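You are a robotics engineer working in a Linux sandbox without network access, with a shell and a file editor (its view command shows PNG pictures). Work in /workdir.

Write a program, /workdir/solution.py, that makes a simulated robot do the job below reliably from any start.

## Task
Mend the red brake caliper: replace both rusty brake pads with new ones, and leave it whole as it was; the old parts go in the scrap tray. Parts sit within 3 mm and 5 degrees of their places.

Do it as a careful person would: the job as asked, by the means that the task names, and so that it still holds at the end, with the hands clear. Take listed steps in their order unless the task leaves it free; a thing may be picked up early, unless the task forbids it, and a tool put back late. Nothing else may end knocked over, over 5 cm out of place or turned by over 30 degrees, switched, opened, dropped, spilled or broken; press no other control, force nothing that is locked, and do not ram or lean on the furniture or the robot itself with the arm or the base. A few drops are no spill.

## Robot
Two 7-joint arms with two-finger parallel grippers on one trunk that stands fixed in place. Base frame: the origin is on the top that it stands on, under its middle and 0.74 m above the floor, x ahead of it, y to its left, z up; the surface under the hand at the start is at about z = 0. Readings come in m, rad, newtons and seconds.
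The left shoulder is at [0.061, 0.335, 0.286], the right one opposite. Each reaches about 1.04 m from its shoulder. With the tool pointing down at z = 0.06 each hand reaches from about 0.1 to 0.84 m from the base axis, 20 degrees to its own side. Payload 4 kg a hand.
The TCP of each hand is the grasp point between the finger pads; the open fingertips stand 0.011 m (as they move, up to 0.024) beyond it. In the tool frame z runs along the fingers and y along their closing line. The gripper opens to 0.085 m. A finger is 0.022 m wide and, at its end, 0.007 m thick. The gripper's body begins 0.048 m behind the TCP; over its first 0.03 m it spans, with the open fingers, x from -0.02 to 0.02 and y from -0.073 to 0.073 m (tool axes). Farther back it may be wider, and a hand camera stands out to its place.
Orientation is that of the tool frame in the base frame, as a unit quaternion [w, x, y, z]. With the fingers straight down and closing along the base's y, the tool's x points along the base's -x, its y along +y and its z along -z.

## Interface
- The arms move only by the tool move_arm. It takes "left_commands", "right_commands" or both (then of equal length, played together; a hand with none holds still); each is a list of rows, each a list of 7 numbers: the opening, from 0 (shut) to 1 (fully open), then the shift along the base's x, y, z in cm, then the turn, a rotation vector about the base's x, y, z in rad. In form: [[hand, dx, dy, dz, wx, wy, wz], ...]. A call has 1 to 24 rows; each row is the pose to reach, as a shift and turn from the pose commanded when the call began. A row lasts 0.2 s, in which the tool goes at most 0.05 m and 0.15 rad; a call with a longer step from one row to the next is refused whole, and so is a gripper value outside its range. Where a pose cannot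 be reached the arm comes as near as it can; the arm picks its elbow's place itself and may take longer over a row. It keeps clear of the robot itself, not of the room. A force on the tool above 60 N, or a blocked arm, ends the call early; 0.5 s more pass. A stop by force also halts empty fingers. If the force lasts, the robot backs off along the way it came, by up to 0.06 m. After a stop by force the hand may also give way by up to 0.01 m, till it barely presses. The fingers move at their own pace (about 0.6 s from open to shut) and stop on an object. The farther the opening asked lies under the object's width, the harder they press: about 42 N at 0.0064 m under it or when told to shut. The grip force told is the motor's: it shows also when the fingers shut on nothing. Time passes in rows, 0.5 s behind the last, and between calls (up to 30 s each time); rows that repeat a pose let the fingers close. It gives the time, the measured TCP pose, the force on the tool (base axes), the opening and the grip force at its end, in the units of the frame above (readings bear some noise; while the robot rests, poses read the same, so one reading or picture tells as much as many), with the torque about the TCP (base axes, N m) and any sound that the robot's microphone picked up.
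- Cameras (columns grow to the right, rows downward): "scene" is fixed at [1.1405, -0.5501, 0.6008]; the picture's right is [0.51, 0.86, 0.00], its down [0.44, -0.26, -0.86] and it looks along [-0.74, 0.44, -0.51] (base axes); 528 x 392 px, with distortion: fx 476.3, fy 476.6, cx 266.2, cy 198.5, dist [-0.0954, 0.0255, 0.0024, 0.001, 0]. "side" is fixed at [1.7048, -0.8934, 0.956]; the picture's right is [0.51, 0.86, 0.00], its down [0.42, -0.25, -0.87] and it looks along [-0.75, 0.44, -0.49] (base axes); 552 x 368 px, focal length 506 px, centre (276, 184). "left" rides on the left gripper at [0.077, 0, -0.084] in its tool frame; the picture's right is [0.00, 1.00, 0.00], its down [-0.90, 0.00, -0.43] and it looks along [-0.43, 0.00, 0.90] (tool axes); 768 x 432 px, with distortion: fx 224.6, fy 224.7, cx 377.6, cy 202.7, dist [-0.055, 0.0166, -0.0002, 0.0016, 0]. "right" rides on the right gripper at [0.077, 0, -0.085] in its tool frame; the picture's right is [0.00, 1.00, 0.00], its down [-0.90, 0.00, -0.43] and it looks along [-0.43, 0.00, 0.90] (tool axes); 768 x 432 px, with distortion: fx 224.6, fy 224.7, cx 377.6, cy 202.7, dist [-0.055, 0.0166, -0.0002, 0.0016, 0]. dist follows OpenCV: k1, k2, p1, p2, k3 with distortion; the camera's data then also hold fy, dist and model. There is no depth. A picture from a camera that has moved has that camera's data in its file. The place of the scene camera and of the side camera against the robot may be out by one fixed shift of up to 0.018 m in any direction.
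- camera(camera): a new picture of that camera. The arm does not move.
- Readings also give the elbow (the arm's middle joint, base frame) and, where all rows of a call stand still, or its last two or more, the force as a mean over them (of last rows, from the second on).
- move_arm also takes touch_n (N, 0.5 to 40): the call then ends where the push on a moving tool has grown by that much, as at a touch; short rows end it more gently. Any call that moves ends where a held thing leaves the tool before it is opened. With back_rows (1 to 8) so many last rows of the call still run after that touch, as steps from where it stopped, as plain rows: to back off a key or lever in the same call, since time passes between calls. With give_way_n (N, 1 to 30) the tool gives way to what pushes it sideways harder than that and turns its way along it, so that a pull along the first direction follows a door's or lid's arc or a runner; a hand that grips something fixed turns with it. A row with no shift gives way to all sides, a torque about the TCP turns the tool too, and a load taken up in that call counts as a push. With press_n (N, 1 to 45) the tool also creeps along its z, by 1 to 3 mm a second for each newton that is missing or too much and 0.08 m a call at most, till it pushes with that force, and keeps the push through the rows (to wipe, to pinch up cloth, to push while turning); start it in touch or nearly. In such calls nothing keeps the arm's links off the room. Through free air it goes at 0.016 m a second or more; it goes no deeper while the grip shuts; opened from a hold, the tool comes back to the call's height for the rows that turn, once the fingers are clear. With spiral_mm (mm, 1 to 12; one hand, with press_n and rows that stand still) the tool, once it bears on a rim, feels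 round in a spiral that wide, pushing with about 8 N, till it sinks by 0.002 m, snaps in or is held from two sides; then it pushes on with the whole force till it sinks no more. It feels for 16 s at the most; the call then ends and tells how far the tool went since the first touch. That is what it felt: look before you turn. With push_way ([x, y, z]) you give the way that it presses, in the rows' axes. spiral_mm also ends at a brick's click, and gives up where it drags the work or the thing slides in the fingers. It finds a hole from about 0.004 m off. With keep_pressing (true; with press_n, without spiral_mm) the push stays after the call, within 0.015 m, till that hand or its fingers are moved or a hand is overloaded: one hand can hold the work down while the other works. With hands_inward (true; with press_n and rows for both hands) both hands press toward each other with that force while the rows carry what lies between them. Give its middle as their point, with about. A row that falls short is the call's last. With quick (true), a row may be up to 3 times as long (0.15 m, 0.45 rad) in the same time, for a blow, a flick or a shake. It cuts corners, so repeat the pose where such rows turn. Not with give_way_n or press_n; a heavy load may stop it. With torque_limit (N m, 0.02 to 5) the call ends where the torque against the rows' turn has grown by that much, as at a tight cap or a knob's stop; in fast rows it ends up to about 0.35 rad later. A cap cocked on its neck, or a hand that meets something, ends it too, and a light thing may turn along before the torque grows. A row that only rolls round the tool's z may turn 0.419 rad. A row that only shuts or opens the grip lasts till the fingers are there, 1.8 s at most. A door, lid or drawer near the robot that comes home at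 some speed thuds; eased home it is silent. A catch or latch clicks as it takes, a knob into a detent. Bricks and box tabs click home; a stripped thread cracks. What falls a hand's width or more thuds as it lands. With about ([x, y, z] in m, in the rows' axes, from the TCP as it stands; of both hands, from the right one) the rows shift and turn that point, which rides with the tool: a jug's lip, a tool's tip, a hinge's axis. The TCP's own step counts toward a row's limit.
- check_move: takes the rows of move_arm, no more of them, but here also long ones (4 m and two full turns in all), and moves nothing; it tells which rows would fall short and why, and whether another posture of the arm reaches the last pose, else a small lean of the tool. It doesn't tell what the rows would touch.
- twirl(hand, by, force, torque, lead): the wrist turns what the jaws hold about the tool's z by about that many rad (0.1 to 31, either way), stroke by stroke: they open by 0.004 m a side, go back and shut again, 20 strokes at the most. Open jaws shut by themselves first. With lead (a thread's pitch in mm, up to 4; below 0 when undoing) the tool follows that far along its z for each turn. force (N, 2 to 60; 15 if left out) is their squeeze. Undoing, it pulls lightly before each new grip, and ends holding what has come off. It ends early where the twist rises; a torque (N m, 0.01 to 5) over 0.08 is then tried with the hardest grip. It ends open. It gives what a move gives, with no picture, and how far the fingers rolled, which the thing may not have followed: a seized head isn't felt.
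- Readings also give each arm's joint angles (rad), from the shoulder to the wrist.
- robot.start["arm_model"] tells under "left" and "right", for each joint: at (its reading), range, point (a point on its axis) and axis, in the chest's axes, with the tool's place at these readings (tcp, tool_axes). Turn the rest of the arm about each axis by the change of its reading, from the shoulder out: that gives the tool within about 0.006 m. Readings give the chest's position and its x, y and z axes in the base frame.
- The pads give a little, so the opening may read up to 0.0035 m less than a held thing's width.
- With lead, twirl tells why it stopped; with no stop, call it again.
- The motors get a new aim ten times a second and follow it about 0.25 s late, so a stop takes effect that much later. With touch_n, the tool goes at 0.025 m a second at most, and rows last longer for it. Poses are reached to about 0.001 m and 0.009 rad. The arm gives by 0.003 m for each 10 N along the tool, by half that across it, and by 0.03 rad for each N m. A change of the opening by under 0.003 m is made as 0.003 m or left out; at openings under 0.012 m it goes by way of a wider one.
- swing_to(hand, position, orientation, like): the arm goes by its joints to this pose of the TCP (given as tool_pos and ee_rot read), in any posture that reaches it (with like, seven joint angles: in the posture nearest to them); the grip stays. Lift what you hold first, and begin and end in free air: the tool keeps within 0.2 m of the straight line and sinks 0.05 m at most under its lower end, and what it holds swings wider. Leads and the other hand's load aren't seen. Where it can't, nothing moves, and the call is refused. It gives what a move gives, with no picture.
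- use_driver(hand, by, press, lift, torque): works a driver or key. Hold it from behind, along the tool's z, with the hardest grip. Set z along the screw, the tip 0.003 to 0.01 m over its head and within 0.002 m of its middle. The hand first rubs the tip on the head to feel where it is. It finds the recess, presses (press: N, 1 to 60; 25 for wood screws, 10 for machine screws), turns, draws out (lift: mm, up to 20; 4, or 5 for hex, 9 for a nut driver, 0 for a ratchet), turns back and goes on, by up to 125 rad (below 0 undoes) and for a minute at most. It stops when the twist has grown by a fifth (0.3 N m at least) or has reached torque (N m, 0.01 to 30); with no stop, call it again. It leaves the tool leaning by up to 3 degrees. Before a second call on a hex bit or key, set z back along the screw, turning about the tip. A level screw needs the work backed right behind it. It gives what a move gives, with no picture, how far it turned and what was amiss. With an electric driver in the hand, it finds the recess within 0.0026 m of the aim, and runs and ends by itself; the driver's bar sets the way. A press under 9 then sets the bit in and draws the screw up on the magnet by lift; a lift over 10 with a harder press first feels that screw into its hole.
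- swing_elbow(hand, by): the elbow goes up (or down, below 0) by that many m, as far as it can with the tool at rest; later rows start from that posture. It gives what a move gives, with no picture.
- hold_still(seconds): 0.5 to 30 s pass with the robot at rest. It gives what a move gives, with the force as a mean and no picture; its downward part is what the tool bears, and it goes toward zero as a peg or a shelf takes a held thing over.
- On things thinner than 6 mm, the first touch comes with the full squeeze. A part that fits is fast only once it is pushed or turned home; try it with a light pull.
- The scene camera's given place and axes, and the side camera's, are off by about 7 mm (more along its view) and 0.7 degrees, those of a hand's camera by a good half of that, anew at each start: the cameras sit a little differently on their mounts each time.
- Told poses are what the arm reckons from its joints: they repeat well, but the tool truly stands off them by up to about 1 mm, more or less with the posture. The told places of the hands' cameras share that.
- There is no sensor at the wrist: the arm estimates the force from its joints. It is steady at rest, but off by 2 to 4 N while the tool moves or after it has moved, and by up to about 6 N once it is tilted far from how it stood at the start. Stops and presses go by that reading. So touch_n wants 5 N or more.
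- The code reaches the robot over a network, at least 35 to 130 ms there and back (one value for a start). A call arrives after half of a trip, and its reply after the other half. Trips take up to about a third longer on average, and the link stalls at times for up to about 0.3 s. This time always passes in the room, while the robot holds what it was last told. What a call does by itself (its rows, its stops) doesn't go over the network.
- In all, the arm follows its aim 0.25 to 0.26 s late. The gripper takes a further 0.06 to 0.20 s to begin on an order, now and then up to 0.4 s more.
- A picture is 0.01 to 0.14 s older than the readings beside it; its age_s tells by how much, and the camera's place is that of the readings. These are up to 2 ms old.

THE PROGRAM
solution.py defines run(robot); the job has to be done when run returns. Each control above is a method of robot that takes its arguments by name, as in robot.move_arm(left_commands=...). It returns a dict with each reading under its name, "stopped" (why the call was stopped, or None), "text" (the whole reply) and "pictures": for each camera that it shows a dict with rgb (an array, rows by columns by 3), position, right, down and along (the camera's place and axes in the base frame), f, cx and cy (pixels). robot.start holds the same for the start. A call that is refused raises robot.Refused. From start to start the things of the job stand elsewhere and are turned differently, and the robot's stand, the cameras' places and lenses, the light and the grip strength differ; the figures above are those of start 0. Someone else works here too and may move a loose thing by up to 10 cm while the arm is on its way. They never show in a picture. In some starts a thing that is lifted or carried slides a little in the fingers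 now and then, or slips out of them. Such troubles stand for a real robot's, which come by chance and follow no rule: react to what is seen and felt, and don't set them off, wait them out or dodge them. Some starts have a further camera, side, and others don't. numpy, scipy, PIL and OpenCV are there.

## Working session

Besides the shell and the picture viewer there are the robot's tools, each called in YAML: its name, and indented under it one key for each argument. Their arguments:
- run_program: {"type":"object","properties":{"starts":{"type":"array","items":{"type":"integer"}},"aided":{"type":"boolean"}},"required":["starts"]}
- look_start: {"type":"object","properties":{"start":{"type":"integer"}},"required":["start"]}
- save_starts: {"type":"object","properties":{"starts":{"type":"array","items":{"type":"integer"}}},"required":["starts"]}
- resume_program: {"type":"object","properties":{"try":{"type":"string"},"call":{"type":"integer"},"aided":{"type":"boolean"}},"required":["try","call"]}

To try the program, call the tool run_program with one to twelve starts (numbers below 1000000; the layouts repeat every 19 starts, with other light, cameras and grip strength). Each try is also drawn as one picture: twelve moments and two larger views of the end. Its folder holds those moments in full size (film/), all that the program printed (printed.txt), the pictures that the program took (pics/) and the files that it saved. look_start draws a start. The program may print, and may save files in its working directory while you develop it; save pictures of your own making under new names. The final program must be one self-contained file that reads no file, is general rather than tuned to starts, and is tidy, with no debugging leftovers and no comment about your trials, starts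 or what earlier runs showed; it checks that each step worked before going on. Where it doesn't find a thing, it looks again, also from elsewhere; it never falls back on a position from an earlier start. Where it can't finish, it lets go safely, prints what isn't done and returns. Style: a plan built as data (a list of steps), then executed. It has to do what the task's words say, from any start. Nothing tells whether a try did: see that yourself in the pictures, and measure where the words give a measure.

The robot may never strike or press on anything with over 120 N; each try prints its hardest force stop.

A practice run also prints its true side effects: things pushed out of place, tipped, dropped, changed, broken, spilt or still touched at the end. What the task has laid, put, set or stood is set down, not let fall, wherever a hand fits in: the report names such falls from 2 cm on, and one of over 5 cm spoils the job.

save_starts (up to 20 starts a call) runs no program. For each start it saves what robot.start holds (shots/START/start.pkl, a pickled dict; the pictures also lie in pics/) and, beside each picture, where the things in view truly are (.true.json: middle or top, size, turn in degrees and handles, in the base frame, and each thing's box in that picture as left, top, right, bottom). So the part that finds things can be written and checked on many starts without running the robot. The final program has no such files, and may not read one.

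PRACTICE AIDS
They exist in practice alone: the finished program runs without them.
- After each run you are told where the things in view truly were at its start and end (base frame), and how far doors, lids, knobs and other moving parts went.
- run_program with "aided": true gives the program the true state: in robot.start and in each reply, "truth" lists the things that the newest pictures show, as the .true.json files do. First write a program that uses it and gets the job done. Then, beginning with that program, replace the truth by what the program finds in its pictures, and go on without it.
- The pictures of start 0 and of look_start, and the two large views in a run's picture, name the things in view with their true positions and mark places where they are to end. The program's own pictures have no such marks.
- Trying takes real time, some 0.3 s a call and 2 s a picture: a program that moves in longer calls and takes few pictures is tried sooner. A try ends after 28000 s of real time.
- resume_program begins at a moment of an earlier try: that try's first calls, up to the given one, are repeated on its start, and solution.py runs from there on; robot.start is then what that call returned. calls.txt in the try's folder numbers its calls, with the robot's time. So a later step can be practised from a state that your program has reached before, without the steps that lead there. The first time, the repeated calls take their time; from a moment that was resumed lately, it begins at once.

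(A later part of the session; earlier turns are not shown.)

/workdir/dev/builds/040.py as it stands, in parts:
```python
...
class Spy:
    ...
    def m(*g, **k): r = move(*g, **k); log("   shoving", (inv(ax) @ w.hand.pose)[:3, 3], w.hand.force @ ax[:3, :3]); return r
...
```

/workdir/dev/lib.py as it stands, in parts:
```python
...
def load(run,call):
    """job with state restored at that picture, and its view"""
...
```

run_program:
  starts: [2000,2001,2002,2003,2004,2005,2006,2007,2008,2009,2010,2011]
  aided: false

```text
start 2000: the program ran to its end; ended at 1209 s after 618 calls; force stops 0; side effects: none; picture: runs/045_start2000/film.png
truly, at the start (base frame, m): new brake pad middle [0.198, -0.155, 0.036], turned 0.0 degrees; new brake pad middle [0.262, -0.155, 0.036], turned 0.0 degrees; cross spring middle [0.47, -0.135, 0.095], turned 0.0 degrees; pad pin middle [0.472, -0.162, 0.096], turned -92.0 degrees; pad pin middle [0.472, -0.108, 0.096], turned -92.0 degrees; pin clip middle [0.429, -0.135, 0.106], turned 0.0 degrees; rusty brake pad middle [0.448, -0.135, 0.072], turned 0.0 degrees; rusty brake pad middle [0.492, -0.135, 0.072], turned 180.0 degrees; scrap top [0.727, -0.183, 0.004], turned 33.0 degrees; leaflet middle [0.47, 0.13, 0.133], turned -8.0 degrees; scrap tray middle [0.727, -0.183, 0.015], turned 33.0 degrees
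truly, at the end (base frame, m): new brake pad middle [0.489, -0.135, 0.072], turned 180.0 degrees; new brake pad middle [0.451, -0.135, 0.072], turned 0.0 degrees; cross spring middle [0.47, -0.136, 0.095], turned 0.0 degrees; pad pin middle [0.472, -0.162, 0.096], turned 90.0 degrees; pad pin middle [0.472, -0.108, 0.096], turned 90.0 degrees; pin clip middle [0.429, -0.135, 0.106], turned 0.0 degrees; rusty brake pad middle [0.771, -0.17, 0.008], turned 178.0 degrees; rusty brake pad middle [0.706, -0.197, 0.008], turned 41.0 degrees; scrap top [0.727, -0.183, 0.004], turned 33.0 degrees; leaflet middle [0.47, 0.13, 0.133], turned -8.0 degrees
Both pads are replaced and the caliper is whole again.

start 2001: the program ran to its end; ended at 1467 s after 787 calls; force stops 0; side effects: none; picture: runs/045_start2001/film.png
truly, at the start (base frame, m): new brake pad middle [0.802, 0.155, 0.036], turned 180.0 degrees; new brake pad middle [0.738, 0.155, 0.036], turned 180.0 degrees; cross spring middle [0.53, 0.135, 0.095], turned 180.0 degrees; pad pin middle [0.528, 0.162, 0.096], turned 88.0 degrees; pad pin middle [0.528, 0.108, 0.096], turned 88.0 degrees; pin clip middle [0.571, 0.135, 0.106], turned 180.0 degrees; rusty brake pad middle [0.552, 0.135, 0.072], turned 180.0 degrees; rusty brake pad middle [0.508, 0.135, 0.072], turned 0.0 degrees; scrap top [0.256, 0.244, 0.004], turned -162.0 degrees; leaflet middle [0.57, -0.138, 0.133], turned -169.0 degrees; scrap tray middle [0.256, 0.244, 0.015], turned -162.0 degrees
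truly, at the end (base frame, m): new brake pad middle [0.549, 0.135, 0.072], turned -180.0 degrees; new brake pad middle [0.511, 0.134, 0.072], turned 0.0 degrees; cross spring middle [0.53, 0.136, 0.095], turned 180.0 degrees; pad pin middle [0.528, 0.162, 0.096], turned -90.0 degrees; pad pin middle [0.528, 0.108, 0.096], turned 92.0 degrees; pin clip middle [0.571, 0.135, 0.106], turned -180.0 degrees; rusty brake pad middle [0.295, 0.244, 0.008], turned -164.0 degrees; rusty brake pad middle [0.223, 0.238, 0.008], turned 108.0 degrees; scrap top [0.255, 0.244, 0.004], turned -162.0 degrees; scrap tray middle [0.255, 0.244, 0.015], turned -162.0 degrees; leaflet middle [0.57, -0.138, 0.133], turned -169.0 degrees
Both pads are replaced and the caliper is whole again.

start 2002: the program ran to its end; ended at 1160 s after 615 calls; force stops 0; side effects: none; picture: runs/045_start2002/film.png
truly, at the start (base frame, m): new brake pad middle [0.198, -0.155, 0.036], turned 0.0 degrees; new brake pad middle [0.262, -0.155, 0.036], turned 0.0 degrees; cross spring middle [0.47, -0.135, 0.095], turned 0.0 degrees; pad pin middle [0.472, -0.162, 0.096], turned -92.0 degrees; pad pin middle [0.472, -0.108, 0.096], turned -92.0 degrees; pin clip middle [0.429, -0.135, 0.106], turned 0.0 degrees; rusty brake pad middle [0.448, -0.135, 0.072], turned 0.0 degrees; rusty brake pad middle [0.492, -0.135, 0.072], turned 180.0 degrees; scrap top [0.785, -0.157, 0.004], turned -2.0 degrees; leaflet middle [0.521, 0.155, 0.133], turned 6.0 degrees
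truly, at the end (base frame, m): new brake pad middle [0.489, -0.135, 0.072], turned -180.0 degrees; new brake pad middle [0.451, -0.135, 0.072], turned 0.0 degrees; cross spring middle [0.47, -0.135, 0.095], turned 0.0 degrees; pad pin middle [0.472, -0.162, 0.096], turned -90.0 degrees; pad pin middle [0.472, -0.108, 0.096], turned 90.0 degrees; pin clip middle [0.429, -0.135, 0.106], turned 0.0 degrees; rusty brake pad middle [0.833, -0.171, 0.008], turned 13.0 degrees; rusty brake pad middle [0.756, -0.146, 0.008], turned 19.0 degrees; scrap top [0.785, -0.157, 0.004], turned -2.0 degrees; leaflet middle [0.521, 0.155, 0.133], turned 6.0 degrees
Both pads are replaced and the caliper is whole again.

start 2003: the program ran to its end; ended at 1348 s after 732 calls; force stops 0; side effects: none; picture: runs/045_start2003/film.png
truly, at the start (base frame, m): new brake pad middle [0.802, 0.155, 0.036], turned 180.0 degrees; new brake pad middle [0.738, 0.155, 0.036], turned 180.0 degrees; cross spring middle [0.53, 0.135, 0.095], turned 180.0 degrees; pad pin middle [0.528, 0.162, 0.096], turned 88.0 degrees; pad pin middle [0.528, 0.108, 0.096], turned 88.0 degrees; pin clip middle [0.571, 0.135, 0.106], turned 180.0 degrees; rusty brake pad middle [0.552, 0.135, 0.072], turned 180.0 degrees; rusty brake pad middle [0.508, 0.135, 0.072], turned 0.0 degrees; scrap top [0.292, 0.253, 0.004], turned -170.0 degrees; leaflet middle [0.605, -0.166, 0.133], turned -166.0 degrees; scrap tray middle [0.292, 0.253, 0.015], turned -170.0 degrees
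truly, at the end (base frame, m): new brake pad middle [0.549, 0.135, 0.072], turned 180.0 degrees; new brake pad middle [0.511, 0.135, 0.072], turned 0.0 degrees; cross spring middle [0.53, 0.136, 0.095], turned 180.0 degrees; pad pin middle [0.528, 0.162, 0.096], turned -89.0 degrees; pad pin middle [0.528, 0.108, 0.096], turned -90.0 degrees; pin clip middle [0.571, 0.135, 0.106], turned 180.0 degrees; rusty brake pad middle [0.327, 0.273, 0.008], turned -55.0 degrees; rusty brake pad middle [0.254, 0.246, 0.008], turned -177.0 degrees; scrap top [0.292, 0.253, 0.004], turned -170.0 degrees; scrap tray middle [0.292, 0.253, 0.015], turned -170.0 degrees; leaflet middle [0.605, -0.166, 0.133], turned -166.0 degrees
Both pads are replaced and the caliper is whole again.

start 2004: the program ran to its end; ended at 1288 s after 641 calls; force stops 0; side effects: none; picture: runs/045_start2004/film.png
truly, at the start (base frame, m): new brake pad middle [0.802, 0.155, 0.036], turned 180.0 degrees; new brake pad middle [0.738, 0.155, 0.036], turned 180.0 degrees; cross spring middle [0.53, 0.135, 0.095], turned 180.0 degrees; pad pin middle [0.528, 0.162, 0.096], turned 88.0 degrees; pad pin middle [0.528, 0.108, 0.096], turned 88.0 degrees; pin clip middle [0.571, 0.135, 0.106], turned 180.0 degrees; rusty brake pad middle [0.552, 0.135, 0.072], turned 180.0 degrees; rusty brake pad middle [0.508, 0.135, 0.072], turned 0.0 degrees; scrap top [0.227, 0.252, 0.004], turned 170.0 degrees; leaflet middle [0.63, -0.085, 0.133], turned -164.0 degrees; scrap tray middle [0.227, 0.252, 0.015], turned 170.0 degrees
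truly, at the end (base frame, m): new brake pad middle [0.549, 0.134, 0.072], turned 180.0 degrees; new brake pad middle [0.511, 0.135, 0.072], turned 0.0 degrees; cross spring middle [0.53, 0.135, 0.095], turned 180.0 degrees; pad pin middle [0.528, 0.162, 0.096], turned -92.0 degrees; pad pin middle [0.528, 0.108, 0.096], turned -90.0 degrees; pin clip middle [0.571, 0.135, 0.106], turned -180.0 degrees; rusty brake pad middle [0.26, 0.234, 0.008], turned 48.0 degrees; rusty brake pad middle [0.189, 0.258, 0.008], turned -139.0 degrees; scrap top [0.227, 0.252, 0.004], turned 170.0 degrees; leaflet middle [0.63, -0.085, 0.133], turned -164.0 degrees; scrap tray middle [0.227, 0.252, 0.015], turned 170.0 degrees
Both pads are replaced and the caliper is whole again.

start 2005: the program ran to its end; ended at 1145 s after 594 calls; force stops 0; side effects: none; picture: runs/045_start2005/film.png
truly, at the start (base frame, m): new brake pad middle [0.198, -0.155, 0.036], turned 0.0 degrees; new brake pad middle [0.262, -0.155, 0.036], turned 0.0 degrees; cross spring middle [0.47, -0.135, 0.095], turned 0.0 degrees; pad pin middle [0.472, -0.162, 0.096], turned -92.0 degrees; pad pin middle [0.472, -0.108, 0.096], turned -92.0 degrees; pin clip middle [0.429, -0.135, 0.106], turned 0.0 degrees; rusty brake pad middle [0.448, -0.135, 0.072], turned 0.0 degrees; rusty brake pad middle [0.492, -0.135, 0.072], turned 180.0 degrees; scrap top [0.751, -0.118, 0.004], turned -13.0 degrees; leaflet middle [0.423, 0.123, 0.133], turned -5.0 degrees; scrap tray middle [0.751, -0.118, 0.015], turned -13.0 degrees
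truly, at the end (base frame, m): new brake pad middle [0.489, -0.136, 0.072], turned 180.0 degrees; new brake pad middle [0.451, -0.135, 0.072], turned 0.0 degrees; cross spring middle [0.47, -0.135, 0.095], turned 0.0 degrees; pad pin middle [0.471, -0.162, 0.096], turned -89.0 degrees; pad pin middle [0.472, -0.108, 0.096], turned 90.0 degrees; pin clip middle [0.429, -0.135, 0.106], turned 0.0 degrees; rusty brake pad middle [0.788, -0.138, 0.008], turned -18.0 degrees; rusty brake pad middle [0.724, -0.102, 0.008], turned 70.0 degrees; scrap top [0.751, -0.118, 0.004], turned -13.0 degrees; leaflet middle [0.423, 0.123, 0.133], turned -5.0 degrees
Both pads are replaced and the caliper is whole again.

start 2006: the program ran to its end; ended at 1248 s after 629 calls; force stops 0; side effects: none; picture: runs/045_start2006/film.png
truly, at the start (base frame, m): new brake pad middle [0.198, -0.155, 0.036], turned 0.0 degrees; new brake pad middle [0.262, -0.155, 0.036], turned 0.0 degrees; cross spring middle [0.47, -0.135, 0.095], turned 0.0 degrees; pad pin middle [0.472, -0.162, 0.096], turned -92.0 degrees; pad pin middle [0.472, -0.108, 0.096], turned -92.0 degrees; pin clip middle [0.429, -0.135, 0.106], turned 0.0 degrees; rusty brake pad middle [0.448, -0.135, 0.072], turned 0.0 degrees; rusty brake pad middle [0.492, -0.135, 0.072], turned 180.0 degrees; scrap top [0.748, -0.128, 0.004], turned -6.0 degrees; leaflet middle [0.352, 0.15, 0.133], turned 12.0 degrees; scrap tray middle [0.748, -0.128, 0.015], turned -6.0 degrees
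truly, at the end (base frame, m): new brake pad middle [0.489, -0.136, 0.072], turned 180.0 degrees; new brake pad middle [0.451, -0.136, 0.072], turned 0.0 degrees; cross spring middle [0.47, -0.135, 0.095], turned 0.0 degrees; pad pin middle [0.471, -0.162, 0.096], turned 90.0 degrees; pad pin middle [0.473, -0.108, 0.096], turned 91.0 degrees; pin clip middle [0.429, -0.135, 0.106], turned 0.0 degrees; rusty brake pad middle [0.709, -0.136, 0.008], turned -13.0 degrees; rusty brake pad middle [0.781, -0.109, 0.008], turned 83.0 degrees; scrap top [0.748, -0.128, 0.004], turned -6.0 degrees; leaflet middle [0.352, 0.15, 0.133], turned 12.0 degrees
Both pads are replaced and the caliper is whole again.

start 2007: the program ran to its end; ended at 1240 s after 657 calls; force stops 0; side effects: none; picture: runs/045_start2007/film.png
truly, at the start (base frame, m): new brake pad middle [0.802, 0.155, 0.036], turned 180.0 degrees; new brake pad middle [0.738, 0.155, 0.036], turned 180.0 degrees; cross spring middle [0.53, 0.135, 0.095], turned 180.0 degrees; pad pin middle [0.528, 0.162, 0.096], turned 88.0 degrees; pad pin middle [0.528, 0.108, 0.096], turned 88.0 degrees; pin clip middle [0.571, 0.135, 0.106], turned 180.0 degrees; rusty brake pad middle [0.552, 0.135, 0.072], turned 180.0 degrees; rusty brake pad middle [0.508, 0.135, 0.072], turned 0.0 degrees; scrap top [0.258, 0.23, 0.004], turned -176.0 degrees; leaflet middle [0.556, -0.139, 0.133], turned 177.0 degrees; scrap tray middle [0.258, 0.23, 0.015], turned -176.0 degrees
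truly, at the end (base frame, m): new brake pad middle [0.549, 0.134, 0.072], turned -180.0 degrees; new brake pad middle [0.511, 0.135, 0.072], turned 0.0 degrees; cross spring middle [0.53, 0.135, 0.095], turned -180.0 degrees; pad pin middle [0.528, 0.162, 0.096], turned -90.0 degrees; pad pin middle [0.528, 0.108, 0.096], turned -90.0 degrees; pin clip middle [0.571, 0.135, 0.106], turned -180.0 degrees; rusty brake pad middle [0.22, 0.215, 0.011], turned 4.0 degrees; rusty brake pad middle [0.288, 0.242, 0.008], turned 32.0 degrees; scrap top [0.258, 0.23, 0.004], turned -176.0 degrees; scrap tray middle [0.258, 0.23, 0.015], turned -176.0 degrees; leaflet middle [0.556, -0.139, 0.133], turned 177.0 degrees
Both pads are replaced and the caliper is whole again.

start 2008: the program ran to its end; ended at 1283 s after 650 calls; force stops 0; side effects: none; picture: runs/045_start2008/film.png
truly, at the start (base frame, m): new brake pad middle [0.198, -0.155, 0.036], turned 0.0 degrees; new brake pad middle [0.262, -0.155, 0.036], turned 0.0 degrees; cross spring middle [0.47, -0.135, 0.095], turned 0.0 degrees; pad pin middle [0.472, -0.162, 0.096], turned -92.0 degrees; pad pin middle [0.472, -0.108, 0.096], turned -92.0 degrees; pin clip middle [0.429, -0.135, 0.106], turned 0.0 degrees; rusty brake pad middle [0.448, -0.135, 0.072], turned 0.0 degrees; rusty brake pad middle [0.492, -0.135, 0.072], turned 180.0 degrees; scrap top [0.738, -0.131, 0.004], turned -14.0 degrees; leaflet middle [0.474, 0.101, 0.133], turned 1.0 degrees; scrap tray middle [0.738, -0.131, 0.015], turned -14.0 degrees
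truly, at the end (base frame, m): new brake pad middle [0.489, -0.136, 0.072], turned 180.0 degrees; new brake pad middle [0.451, -0.136, 0.072], turned 0.0 degrees; cross spring middle [0.47, -0.135, 0.095], turned 0.0 degrees; pad pin middle [0.471, -0.162, 0.096], turned 90.0 degrees; pad pin middle [0.472, -0.108, 0.096], turned 91.0 degrees; pin clip middle [0.429, -0.135, 0.106], turned 0.0 degrees; rusty brake pad middle [0.697, -0.135, 0.008], turned -14.0 degrees; rusty brake pad middle [0.77, -0.134, 0.008], turned 74.0 degrees; scrap top [0.738, -0.131, 0.004], turned -14.0 degrees; leaflet middle [0.474, 0.101, 0.133], turned 1.0 degrees
Both pads are replaced and the caliper is whole again.

start 2009: the program ran to its end; ended at 1291 s after 683 calls; force stops 0; side effects: none; picture: runs/045_start2009/film.png
truly, at the start (base frame, m): new brake pad middle [0.198, -0.155, 0.036], turned 0.0 degrees; new brake pad middle [0.262, -0.155, 0.036], turned 0.0 degrees; cross spring middle [0.47, -0.135, 0.095], turned 0.0 degrees; pad pin middle [0.472, -0.162, 0.096], turned -92.0 degrees; pad pin middle [0.472, -0.108, 0.096], turned -92.0 degrees; pin clip middle [0.429, -0.135, 0.106], turned 0.0 degrees; rusty brake pad middle [0.448, -0.135, 0.072], turned 0.0 degrees; rusty brake pad middle [0.492, -0.135, 0.072], turned 180.0 degrees; scrap top [0.678, -0.209, 0.004], turned -26.0 degrees; leaflet middle [0.4, 0.131, 0.133], turned -1.0 degrees; scrap tray middle [0.678, -0.209, 0.015], turned -26.0 degrees
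truly, at the end (base frame, m): new brake pad middle [0.489, -0.135, 0.072], turned -180.0 degrees; new brake pad middle [0.452, -0.135, 0.072], turned 1.0 degrees; cross spring middle [0.47, -0.136, 0.095], turned 1.0 degrees; pad pin middle [0.471, -0.162, 0.096], turned 90.0 degrees; pad pin middle [0.471, -0.108, 0.096], turned 89.0 degrees; pin clip middle [0.429, -0.135, 0.106], turned 0.0 degrees; rusty brake pad middle [0.643, -0.202, 0.013], turned -27.0 degrees; rusty brake pad middle [0.707, -0.214, 0.008], turned 71.0 degrees; scrap top [0.678, -0.209, 0.004], turned -26.0 degrees; leaflet middle [0.4, 0.131, 0.133], turned -1.0 degrees; scrap tray middle [0.678, -0.209, 0.015], turned -26.0 degrees
Both pads are replaced and the caliper is whole again.

start 2010: the program ran to its end; ended at 1457 s after 715 calls; force stops 0; side effects: none; picture: runs/045_start2010/film.png
truly, at the start (base frame, m): new brake pad middle [0.145, 0.202, 0.036], turned -90.0 degrees; new brake pad middle [0.145, 0.138, 0.036], turned -90.0 degrees; cross spring middle [0.165, -0.07, 0.095], turned -90.0 degrees; pad pin middle [0.138, -0.072, 0.096], turned 178.0 degrees; pad pin middle [0.192, -0.072, 0.096], turned 178.0 degrees; pin clip middle [0.165, -0.029, 0.106], turned -90.0 degrees; rusty brake pad middle [0.165, -0.048, 0.072], turned -90.0 degrees; rusty brake pad middle [0.165, -0.092, 0.072], turned 90.0 degrees; scrap top [0.22, -0.335, 0.004], turned -69.0 degrees; leaflet middle [0.418, 0.055, 0.133], turned -69.0 degrees; scrap tray middle [0.22, -0.335, 0.015], turned -69.0 degrees
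truly, at the end (base frame, m): new brake pad middle [0.166, -0.051, 0.072], turned -90.0 degrees; new brake pad middle [0.165, -0.089, 0.072], turned 90.0 degrees; cross spring middle [0.165, -0.07, 0.095], turned -90.0 degrees; pad pin middle [0.138, -0.072, 0.096], turned -180.0 degrees; pad pin middle [0.192, -0.072, 0.096], turned -178.0 degrees; pin clip middle [0.165, -0.029, 0.106], turned -90.0 degrees; rusty brake pad middle [0.246, -0.365, 0.008], turned 115.0 degrees; rusty brake pad middle [0.191, -0.312, 0.008], turned -158.0 degrees; scrap top [0.22, -0.335, 0.004], turned -69.0 degrees; leaflet middle [0.418, 0.055, 0.133], turned -69.0 degrees
Both pads are replaced and the caliper is whole again.

start 2011: the program ran to its end; ended at 1346 s after 693 calls; force stops 0; side effects: none; picture: runs/045_start2011/film.png
truly, at the start (base frame, m): new brake pad middle [0.802, 0.155, 0.036], turned 180.0 degrees; new brake pad middle [0.738, 0.155, 0.036], turned 180.0 degrees; cross spring middle [0.53, 0.135, 0.095], turned 180.0 degrees; pad pin middle [0.528, 0.162, 0.096], turned 88.0 degrees; pad pin middle [0.528, 0.108, 0.096], turned 88.0 degrees; pin clip middle [0.571, 0.135, 0.106], turned 180.0 degrees; rusty brake pad middle [0.552, 0.135, 0.072], turned 180.0 degrees; rusty brake pad middle [0.508, 0.135, 0.072], turned 0.0 degrees; scrap top [0.308, 0.218, 0.004], turned -164.0 degrees; leaflet middle [0.453, -0.174, 0.133], turned -168.0 degrees; scrap tray middle [0.308, 0.218, 0.015], turned -164.0 degrees
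truly, at the end (base frame, m): new brake pad middle [0.549, 0.135, 0.072], turned 180.0 degrees; new brake pad middle [0.511, 0.135, 0.072], turned 0.0 degrees; cross spring middle [0.53, 0.134, 0.095], turned 179.0 degrees; pad pin middle [0.528, 0.162, 0.096], turned 89.0 degrees; pad pin middle [0.528, 0.108, 0.096], turned -93.0 degrees; pin clip middle [0.571, 0.135, 0.106], turned -1.0 degrees; rusty brake pad middle [0.274, 0.194, 0.011], turned 15.0 degrees; rusty brake pad middle [0.335, 0.228, 0.008], turned 29.0 degrees; scrap top [0.308, 0.218, 0.004], turned -164.0 degrees; scrap tray middle [0.308, 0.218, 0.015], turned -164.0 degrees; leaflet middle [0.453, -0.174, 0.133], turned -168.0 degrees
Both pads are replaced and the caliper is whole again.
```

View /workdir/runs/045_start2011/film.png

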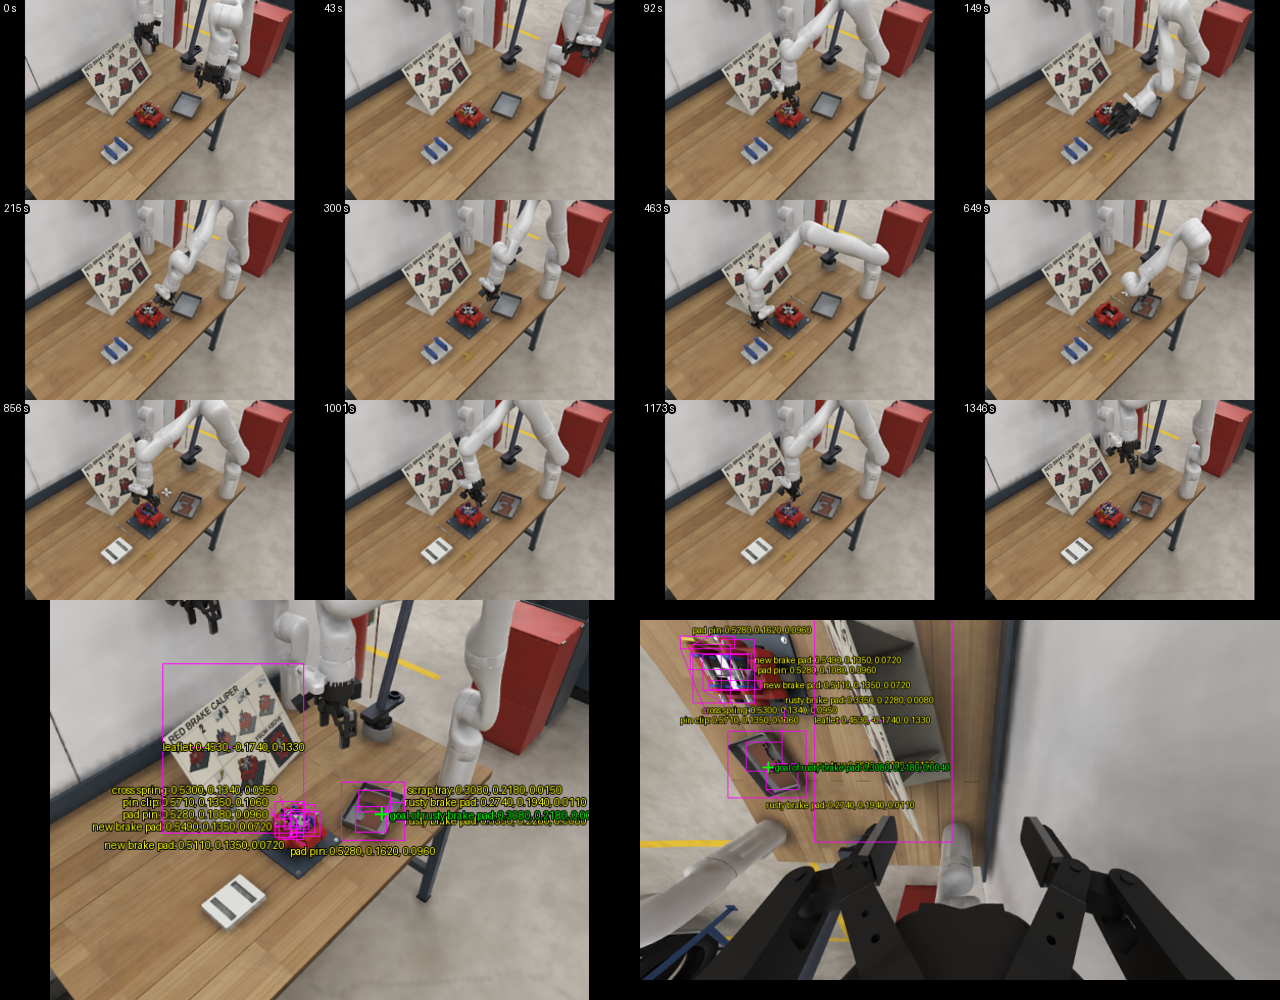

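```bash
cd /workdir && ls runs/045_start2011 runs/045_start2011/film; for d in runs/045_start20*; do echo $d pics $(ls $d/pics/*.png | wc -l) $(grep -c camera $d/calls.txt); done; head -c 1500 runs/045_start2011/calls.txt
```

```text
runs/045_start2011:
calls.txt
film
film.png
pics
printed.txt
solution.py

runs/045_start2011/film:
00_0s.png
01_43s.png
02_92s.png
03_149s.png
04_215s.png
05_300s.png
06_463s.png
07_649s.png
08_856s.png
09_1001s.png
10_1173s.png
11_1346s.png
runs/045_start2000 pics 84 80
runs/045_start2001 pics 105 101
runs/045_start2002 pics 82 78
runs/045_start2003 pics 93 89
runs/045_start2004 pics 85 81
runs/045_start2005 pics 80 76
runs/045_start2006 pics 82 78
runs/045_start2007 pics 85 81
runs/045_start2008 pics 97 93
runs/045_start2009 pics 91 87
runs/045_start2010 pics 101 97
runs/045_start2011 pics 95 91
1 1.1 s move_arm
2 2.2 s move_arm
3 2.3 s camera
4 10.0 s swing_to
5 18.8 s swing_to
6 23.4 s move_arm
7 28.0 s move_arm
8 29.1 s move_arm
9 29.2 s camera
10 33.8 s move_arm
11 38.3 s move_arm
12 43.0 s move_arm
13 47.6 s move_arm
14 50.3 s move_arm
15 50.4 s camera
16 54.3 s move_arm
17 54.3 s camera
18 56.4 s swing_to
19 58.7 s swing_to
20 63.2 s move_arm
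21 64.8 s move_arm
22 64.9 s camera
23 69.2 s move_arm
24 69.3 s camera
25 73.1 s move_arm
26 73.2 s camera
27 84.6 s move_arm
28 88.0 s move_arm
29 88.0 s camera
30 91.8 s move_arm
31 91.9 s camera
32 95.7 s move_arm
33 95.7 s camera
34 98.9 s move_arm
35 98.9 s camera
36 107.7 s move_arm
37 108.6 s move_arm
38 108.7 s camera
39 113.1 s move_arm
40 113.2 s camera
41 123.0 s move_arm
42 123.9 s move_arm
43 124.7 s move_arm
44 125.5 s move_arm
45 127.8 s move_arm
46 129.4 s move_arm
47 130.1 s move_arm
48 131.1 s move_arm
49 134.4 s move_arm
50 139.3 s move_arm
51 143.9 s move_arm
52 145.0 s move_arm
53 146.1 s move_arm
54 149.5 s move_arm
55 154.6 s move_arm
56 159.2 s move_arm
57 160.5 s move_arm
58 160.6 s camera
59 164.4 s move_arm
60 164.4 s camera
61 168.2 s move_arm
62 168.3 s camera
63 172.1 s move_arm
64 172.1 s camera
65 181.6 s move_arm
66 183.1 s move_arm
67 183.2 s camera
68 187.6 s move_arm
69 187.6 s camera
70 194.0 s move_arm
71 195.0 s move_arm
72 195.8 s move_arm
73 196.5 s move_arm
74 199.0 s move_arm
75 200.7 s move_arm
76 201.4 s move_arm
77 202.4 s move_arm
78 203.2 s move_arm
79 204.3 s move_arm
80 20
```

```bash
cd /workdir && ls runs/045_start2011/pics | tail -4 && cat $(ls runs/045_start2011/pics/*.json | tail -1) | head -c 700; cat > dev/e48.py <<'EOF'
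import glob,json,sys,numpy as np,cv2
run=sys.argv[1]
trays={2000:(.727,-.183),2001:(.255,.244),2002:(.785,-.157),2003:(.292,.253),2004:(.227,.252),2005:(.751,-.118),2006:(.748,-.128),2007:(.258,.23),2008:(.738,-.131),2009:(.678,-.209),2010:(.22,-.335),2011:(.308,.218)}
A=[];B=[]
for d in sorted(glob.glob(f'runs/{run}_*')):
    s=int(d.split('start')[1]); ps=sorted(glob.glob(d+'/pics/*.png'))
    im=cv2.imread(ps[-1])[100:330,240:520]; im=cv2.resize(im,(350,288),interpolation=cv2.INTER_CUBIC); cv2.putText(im,str(s),(4,18),0,.6,(0,255,255),2); A.append(im)
    best=None
    for p in ps:
        try: j=json.load(open(p[:-4]+'.json'))
        except Exception: continue
        t=np.array([*trays[s],0.01])-np.array(j['position']); dist=np.linalg.norm(t); c=t@np.array(j['along'])/dist
        if dist<0.26 and c>0.93: best=p
    im=cv2.imread(best)[50:380,178:578]; im=cv2.resize(im,(350,288),interpolation=cv2.INTER_AREA); cv2.putText(im,str(s),(4,18),0,.6,(0,255,255),2); B.append(im)
for n,L in (('cal',A),('tray',B)):
    cv2.imwrite(f'/tmp/end_{n}.png',np.vstack([np.hstack(L[i:i+4]) for i in range(0,12,4)]))
EOF
python3 dev/e48.py 045
```

```text
745_left.json
745_left.png
747_left.json
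747_left.png
{"position": [0.5091, 0.099, 0.2575], "right": [-0.4956, 0.8685, -0.0001], "down": [0.7872, 0.4492, 0.4226], "along": [0.367, 0.2094, -0.9063], "f": 224.6, "cx": 377.6, "cy": 202.7, "fy": 224.7, "dist": [-0.055, 0.0166, -0.0002, 0.0016, 0], "model": "radial", "age_s": 0.122}
```

View /tmp/end_cal.png

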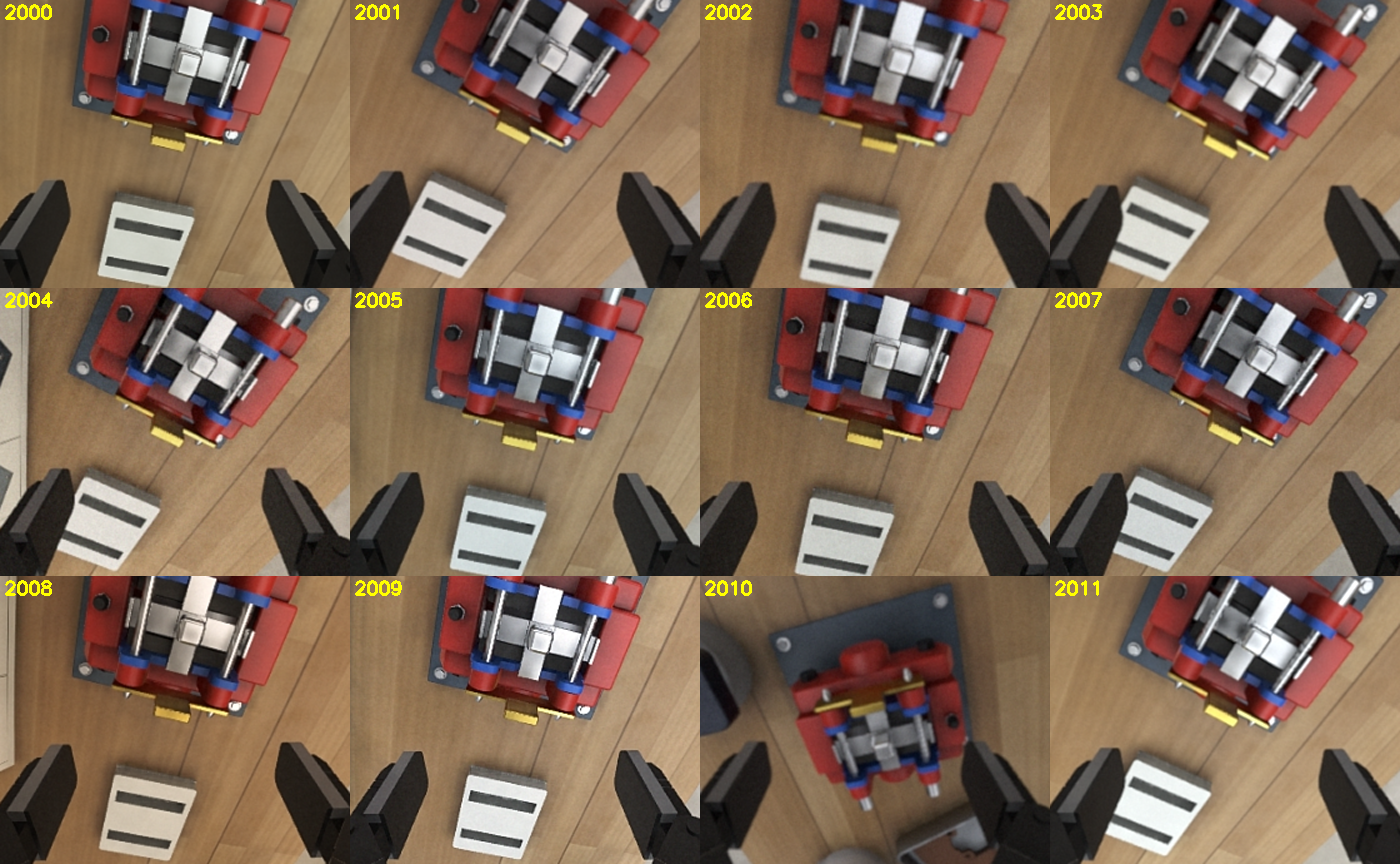

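View /tmp/end_tray.png

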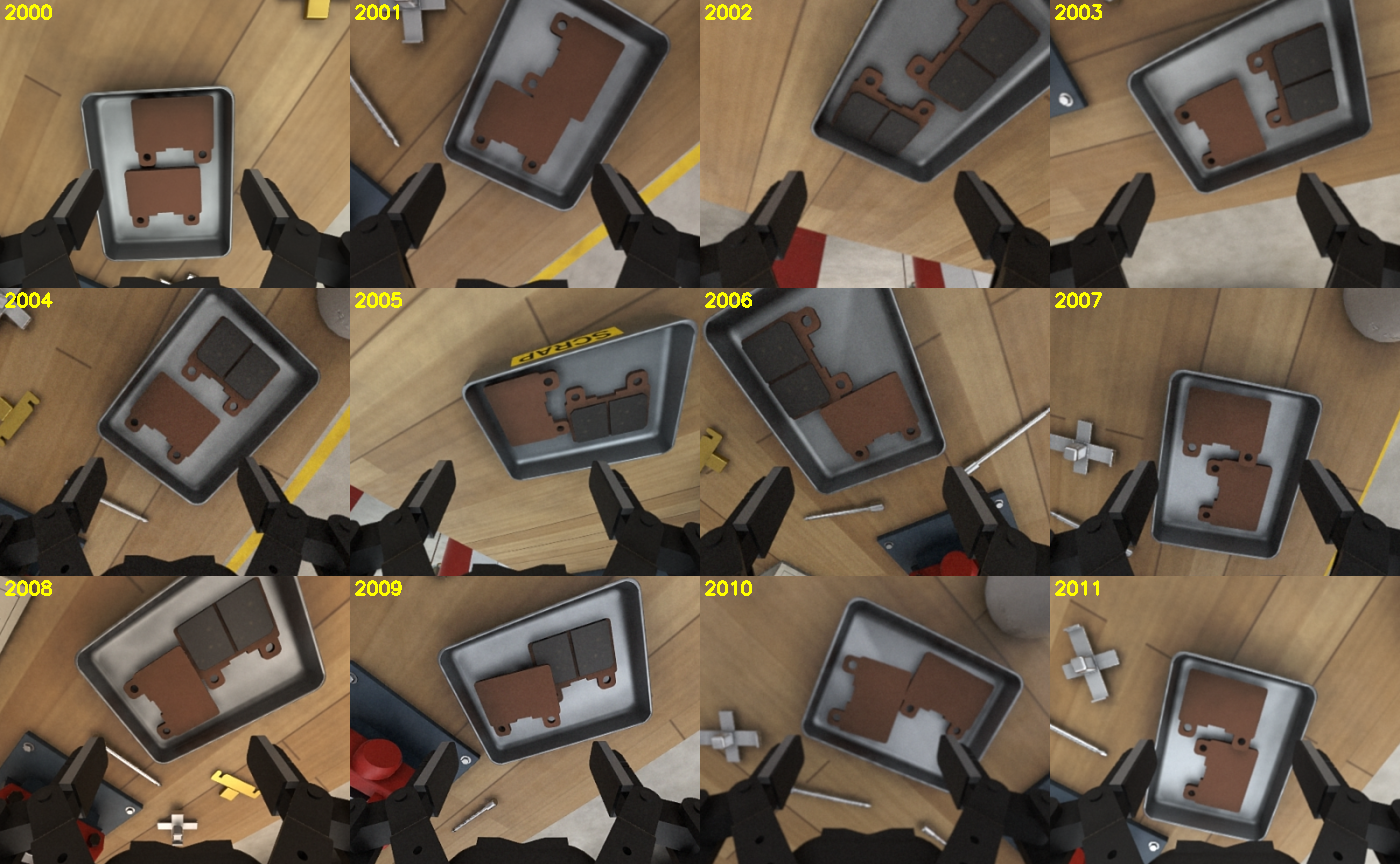

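```bash
cd /workdir && cat > dev/e49.py <<'EOF'
import glob,json,sys,os,numpy as np
run=sys.argv[1]
for d in sorted(glob.glob(f'runs/{run}*')):
    out=[]
    for p in sorted(glob.glob(d+'/pics/*.json')):
        n=os.path.basename(p)
        if n.startswith('000') or 'scene' in n or 'side' in n or 'true' in n: continue
        j=json.load(open(p)); t=1000*(np.array(j['position'])+0.17*np.array(j['along']))
        if out and np.linalg.norm(out[-1][1]-t)<8: out[-1][2]+=1
        else: out.append([n[:3],t,1])
    print(d[-4:],' '.join(f"{n}:{c}({t[0]:.0f},{t[1]:.0f},{t[2]:.0f})" if c>1 else '.' for n,t,c in out)); print()
EOF
python3 dev/e49.py 045
```

```text
2000 . . . 025:4(472,-135,66) 035:2(429,-134,107) 067:2(940,-220,13) 075:2(471,-162,96) 108:2(505,-162,96) 145:2(339,-200,7) 150:2(470,-107,96) 194:4(504,-105,95) 253:2(459,-280,7) 259:2(469,-135,95) . 282:2(599,-280,11) 287:2(491,-135,73) . . 316:2(706,-195,30) 322:2(447,-135,73) . . . 354:2(772,-167,30) 362:2(196,-155,35) . 392:2(488,-134,73) 397:2(260,-155,37) . 427:2(450,-134,72) 432:2(599,-280,11) . 459:2(469,-134,95) 464:2(338,-200,4) . . 513:2(520,-161,95) 536:2(473,-162,96) 541:2(459,-282,5) . . 606:2(521,-106,96) 629:2(471,-107,96) 634:2(940,-219,3) . 669:2(429,-135,107)

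2001 . . . 025:4(530,133,66) 036:2(571,135,106) 067:2(699,261,12) 074:2(528,162,97) 117:8(492,164,93) 196:4(379,119,7) 206:2(528,109,96) 247:12(498,106,94) 365:4(659,140,6) 376:2(530,134,96) . 399:2(279,100,11) 404:2(507,135,73) . . 431:2(224,242,30) 438:2(552,136,72) . . . 469:2(290,243,30) 477:2(739,156,37) . 509:2(510,134,72) 514:2(802,154,37) . 540:2(540,280,34) . 568:2(549,137,73) 574:2(280,101,12) . 602:2(530,135,95) 608:2(378,122,4) . . 668:2(471,164,96) 692:2(528,163,96) 697:2(660,142,5) . . 775:2(451,109,97) 804:2(528,107,95) 809:2(701,260,3) . 842:2(572,135,109)

2002 . . . 023:4(469,-137,65) 035:2(428,-135,106) 069:2(640,-259,11) 075:2(471,-162,96) 117:2(505,-162,96) 153:2(620,-99,6) 159:2(470,-107,96) 203:4(505,-106,96) 268:2(341,-199,7) 274:2(470,-135,96) 295:2(461,-279,15) 300:2(491,-134,72) . . 329:2(756,-143,29) 335:2(447,-134,72) . . 363:2(836,-170,29) 371:2(194,-153,36) . 402:2(487,-134,72) 408:2(259,-154,37) . 437:2(449,-135,72) 442:2(461,-279,10) . 469:2(469,-135,95) 475:2(621,-100,4) . . 519:2(519,-162,93) 543:2(471,-163,96) 547:2(339,-197,4) . . 609:2(521,-106,95) 631:2(470,-107,96) 635:2(641,-258,2) . 667:2(428,-135,106)

2003 . . . 023:4(529,133,65) 034:2(569,134,107) 068:2(260,-81,11) 074:2(527,163,95) 125:8(492,167,93) 216:4(380,100,5) 226:2(525,109,95) 257:2(492,108,95) 294:2(660,200,4) 299:2(528,136,95) 323:2(300,40,11) 327:2(506,136,72) . . 355:2(249,247,31) 361:2(551,135,72) . . 390:2(321,272,30) 396:2(737,156,36) . 439:2(508,135,71) 444:2(799,154,35) . 469:2(519,280,33) . 497:2(547,136,78) 503:2(299,40,11) . 531:2(528,136,96) 536:2(379,100,4) . . 622:2(471,162,97) 648:4(527,163,96) 669:2(660,199,3) . . 725:2(473,108,94) 745:2(526,107,96) 750:2(261,-80,2) . 784:2(569,136,104)

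2004 . . . 020:4(531,134,66) 032:2(571,135,106) 065:2(340,80,12) 072:2(528,164,96) 109:4(493,163,96) 172:2(381,220,7) 177:2(529,108,96) 211:2(494,108,96) 247:2(660,200,6) 252:2(530,135,96) 275:2(239,41,11) 280:2(508,136,73) . . . . 313:2(553,136,72) . . 341:2(259,235,30) 353:2(739,157,36) . 387:2(512,137,73) 393:2(803,158,37) . 419:2(521,280,32) . 451:2(549,136,73) 456:2(240,40,11) . 482:2(531,136,95) 487:2(380,221,4) . . 539:2(470,163,94) 560:2(528,163,97) 564:2(662,200,5) . . 612:2(472,109,96) 634:2(528,108,96) 639:2(341,82,4) . 694:2(572,135,101)

2005 . . . 023:4(469,-138,65) 035:2(428,-135,106) 070:2(659,-260,10) 076:2(471,-163,96) 116:2(505,-161,95) 151:2(340,-199,7) 156:2(470,-107,96) 199:2(504,-108,96) 238:2(460,-280,6) 244:2(470,-135,95) 266:2(579,-260,11) 272:2(491,-136,72) . . 302:2(724,-99,30) 307:2(447,-136,73) . . 337:2(793,-140,29) 345:2(194,-156,37) . 382:2(486,-137,72) 387:2(259,-157,36) . 415:2(450,-134,72) 421:2(580,-259,10) . 449:2(469,-133,95) 453:2(339,-199,4) . . 503:2(519,-161,96) 524:2(470,-162,96) 528:2(458,-280,5) . . 584:2(519,-106,94) 608:2(471,-107,95) 612:2(658,-259,2) . 645:2(429,-135,102)

2006 . . . 023:4(470,-136,65) 035:2(430,-135,107) 069:2(759,40,12) 078:2(471,-162,96) 120:2(506,-163,96) 155:2(621,-40,6) 161:2(472,-107,96) 207:2(505,-107,97) 247:2(619,-239,8) 253:2(468,-135,95) . 276:2(360,-279,10) 281:2(492,-134,72) . . 310:2(780,-107,31) 317:2(447,-135,73) . . . 350:2(714,-136,29) 357:2(196,-156,37) . 386:2(489,-134,73) 392:2(261,-155,36) . 421:2(451,-134,73) 426:2(360,-278,11) . 459:2(469,-135,96) 465:2(621,-39,4) . . 518:2(521,-162,95) 541:2(472,-162,96) 546:2(621,-240,5) . . 620:2(521,-107,96) 645:2(472,-107,97) 650:2(758,40,4) . 682:2(429,-134,107)

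2007 . . . 025:4(531,133,66) 035:2(571,135,106) 066:2(699,260,12) 072:2(528,163,95) 107:2(494,162,94) 145:2(380,100,6) 151:2(528,107,96) 189:4(492,107,96) 247:2(660,81,7) 252:2(530,136,96) 276:2(280,81,11) 281:2(508,136,72) . . 309:2(287,239,29) 316:2(552,136,72) . . 345:2(213,215,30) 352:2(740,156,36) . 387:2(511,136,72) 392:2(804,156,36) . 420:2(541,280,32) . 458:2(552,135,72) 464:2(282,81,11) . 495:2(530,135,95) 500:2(382,99,4) . . 550:2(475,163,95) 571:2(529,162,96) 576:2(661,83,4) . . 641:2(475,109,96) 665:2(528,108,95) 670:2(699,261,2) . 708:2(572,135,106)

2008 . . . 023:4(471,-136,65) 035:2(430,-136,107) 071:2(661,-279,12) 077:2(471,-162,96) 111:6(506,-163,95) 171:4(340,-201,7) 181:2(471,-108,96) 214:6(506,-107,96) 272:4(600,-159,9) 282:2(471,-135,95) . 305:2(560,-280,11) 310:2(491,-135,72) . . 340:2(770,-129,30) 346:2(447,-136,72) . . . 381:2(702,-137,29) 388:2(196,-157,35) . 412:2(441,-280,32) . 442:2(489,-136,72) 447:2(261,-155,36) . 477:2(451,-135,72) 483:2(559,-280,10) . 510:2(469,-135,95) 516:2(341,-200,4) . . 562:2(522,-163,96) 585:2(471,-162,95) 589:2(601,-159,4) . . 640:2(520,-107,95) 663:2(472,-107,96) 668:2(661,-280,3) . 704:2(430,-135,102)

2009 . . . 023:4(470,-138,65) 035:2(427,-136,106) 071:2(840,-61,12) 079:2(470,-164,95) 116:2(504,-162,96) 152:2(339,-201,6) 157:2(471,-107,95) 202:8(505,-104,98) 293:4(459,-280,6) 302:2(469,-135,95) 326:2(700,-60,11) 331:2(490,-136,72) . . 359:2(710,-210,31) 365:2(447,-136,73) . . 392:2(648,-201,37) 397:2(195,-156,36) . 423:2(320,-80,32) . 452:2(488,-135,73) 456:2(258,-157,36) . 485:2(450,-135,73) 490:2(700,-60,9) . 523:2(467,-135,94) 527:2(337,-198,4) . . 583:2(521,-162,95) 607:2(471,-162,96) 611:2(456,-282,4) . . 675:2(538,-107,96) 701:2(470,-108,96) 708:2(841,-60,3) . 738:2(429,-134,106)

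2010 . . . 025:4(166,-68,65) 035:2(165,-29,106) 068:2(479,-480,12) 076:2(137,-72,96) 119:4(136,-107,94) 181:2(300,-161,9) 187:2(193,-72,96) 220:4(193,-106,95) 276:2(360,-320,7) 282:2(164,-69,96) 307:2(380,-440,11) 314:2(165,-92,72) . . . . 349:2(164,-49,73) . 370:4(164,-49,72) . . 404:4(243,-361,29) 417:2(145,140,36) . 447:2(164,-89,73) 452:2(145,203,36) . 479:2(420,-279,32) . 515:2(164,-50,73) 521:2(380,-437,11) . 549:2(165,-71,95) 554:2(306,-160,5) . 584:4(138,-141,98) 622:4(137,-123,96) 651:4(137,-72,96) 661:2(359,-317,4) . . 705:2(193,-131,98) 728:2(192,-71,97) 734:2(481,-479,4) . 770:2(164,-29,106)

2011 . . . . . . 039:4(529,133,65) 051:2(570,134,106) 076:4(679,263,4) 087:2(528,162,96) 122:4(494,161,95) 182:2(379,60,6) 187:2(528,107,96) 219:4(494,108,97) 274:2(660,81,7) 279:2(529,135,95) 301:2(301,60,14) 305:2(507,134,72) . . 333:2(334,232,29) 338:2(552,135,73) . . 366:2(265,192,29) 373:2(739,152,36) . 410:2(511,136,73) 415:2(802,153,36) . 441:2(520,281,31) . 474:2(549,135,71) 479:2(300,61,10) . 513:2(529,134,95) 517:2(379,60,5) . . 566:2(471,163,96) 588:2(528,162,96) 593:2(661,80,4) . . 650:2(480,107,97) 672:2(527,107,96) 677:2(686,279,2) . 705:2(739,260,3) . 745:2(572,134,104)
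```

```bash
cd /workdir && for s in 2001 2003 2008 2009 2010 2011; do echo $s $(ls runs/045_start$s/pics/*.png | xargs -n1 basename | cut -c1-3 | awk '$1>30 && $1<410' | tr '\n' ' '); done; cat > dev/e50.py <<'EOF'
import glob,sys,numpy as np,cv2
L=[]
for a in sys.argv[1:]:
    s,ns=a.split(':')
    for n in ns.split(','):
        p=glob.glob(f'runs/045_start{s}/pics/{int(n):03d}_*.png')[0]
        im=cv2.imread(p)[80:330,220:540].copy(); cv2.putText(im,f'{s} {n}',(4,18),0,.6,(0,255,255),2); L.append(im)
while len(L)%4: L.append(L[0]*0)
cv2.imwrite('/tmp/m.png',np.vstack([np.hstack(L[i:i+4]) for i in range(0,len(L),4)]))
EOF
```

```text
2001 032 036 039 067 070 074 076 117 119 121 124 149 152 154 156 196 198 200 202 206 208 247 249 251 253 285 287 290 292 317 319 321 324 365 367 369 372 376 378 380 399 401 404 406 409
2003 034 037 068 070 074 076 125 127 129 131 160 162 165 167 216 218 221 223 226 228 257 259 294 296 299 301 323 325 327 329 332 345 355 358 361 363 366 380 390 392 396 398 402
2008 031 035 038 071 073 077 079 111 113 127 129 131 134 171 173 175 177 181 183 214 217 230 232 234 236 272 274 276 278 282 284 287 305 307 310 312 315 331 340 343 346 348 352 355 371 381 383 388 391 393
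2009 031 035 038 071 075 079 081 116 118 152 154 157 160 202 205 207 209 239 241 244 246 293 295 297 299 302 305 326 328 331 334 337 350 359 361 365 367 370 383 392 394 397 401 403
2010 032 035 037 068 070 076 078 119 122 145 147 181 184 187 189 220 222 241 243 276 278 282 284 307 309 314 316 319 334 343 346 349 351 354 370 372 374 376 380 395 404 407 409
2011 033 035 039 042 044 047 051 053 076 078 081 083 087 089 122 125 145 147 182 184 187 189 219 221 242 244 274 276 279 281 301 303 305 307 309 323 333 335 338 340 343 356 366 369 373 375 379
```

```bash
cd /workdir && ls runs/045_start2010/pics/*.png | xargs -n1 basename | cut -c1-3 | awk '$1>550 && $1<665' | tr '\n' ' '; python3 dev/e50.py 2001:117,149,247,285 2003:125,648 2008:111,127 2009:202,239 2010:370,584 2011:76,81,677,705
```

```text
551 554 556 559 584 586 588 590 622 625 627 630 651 653 655 657 661 663 
```

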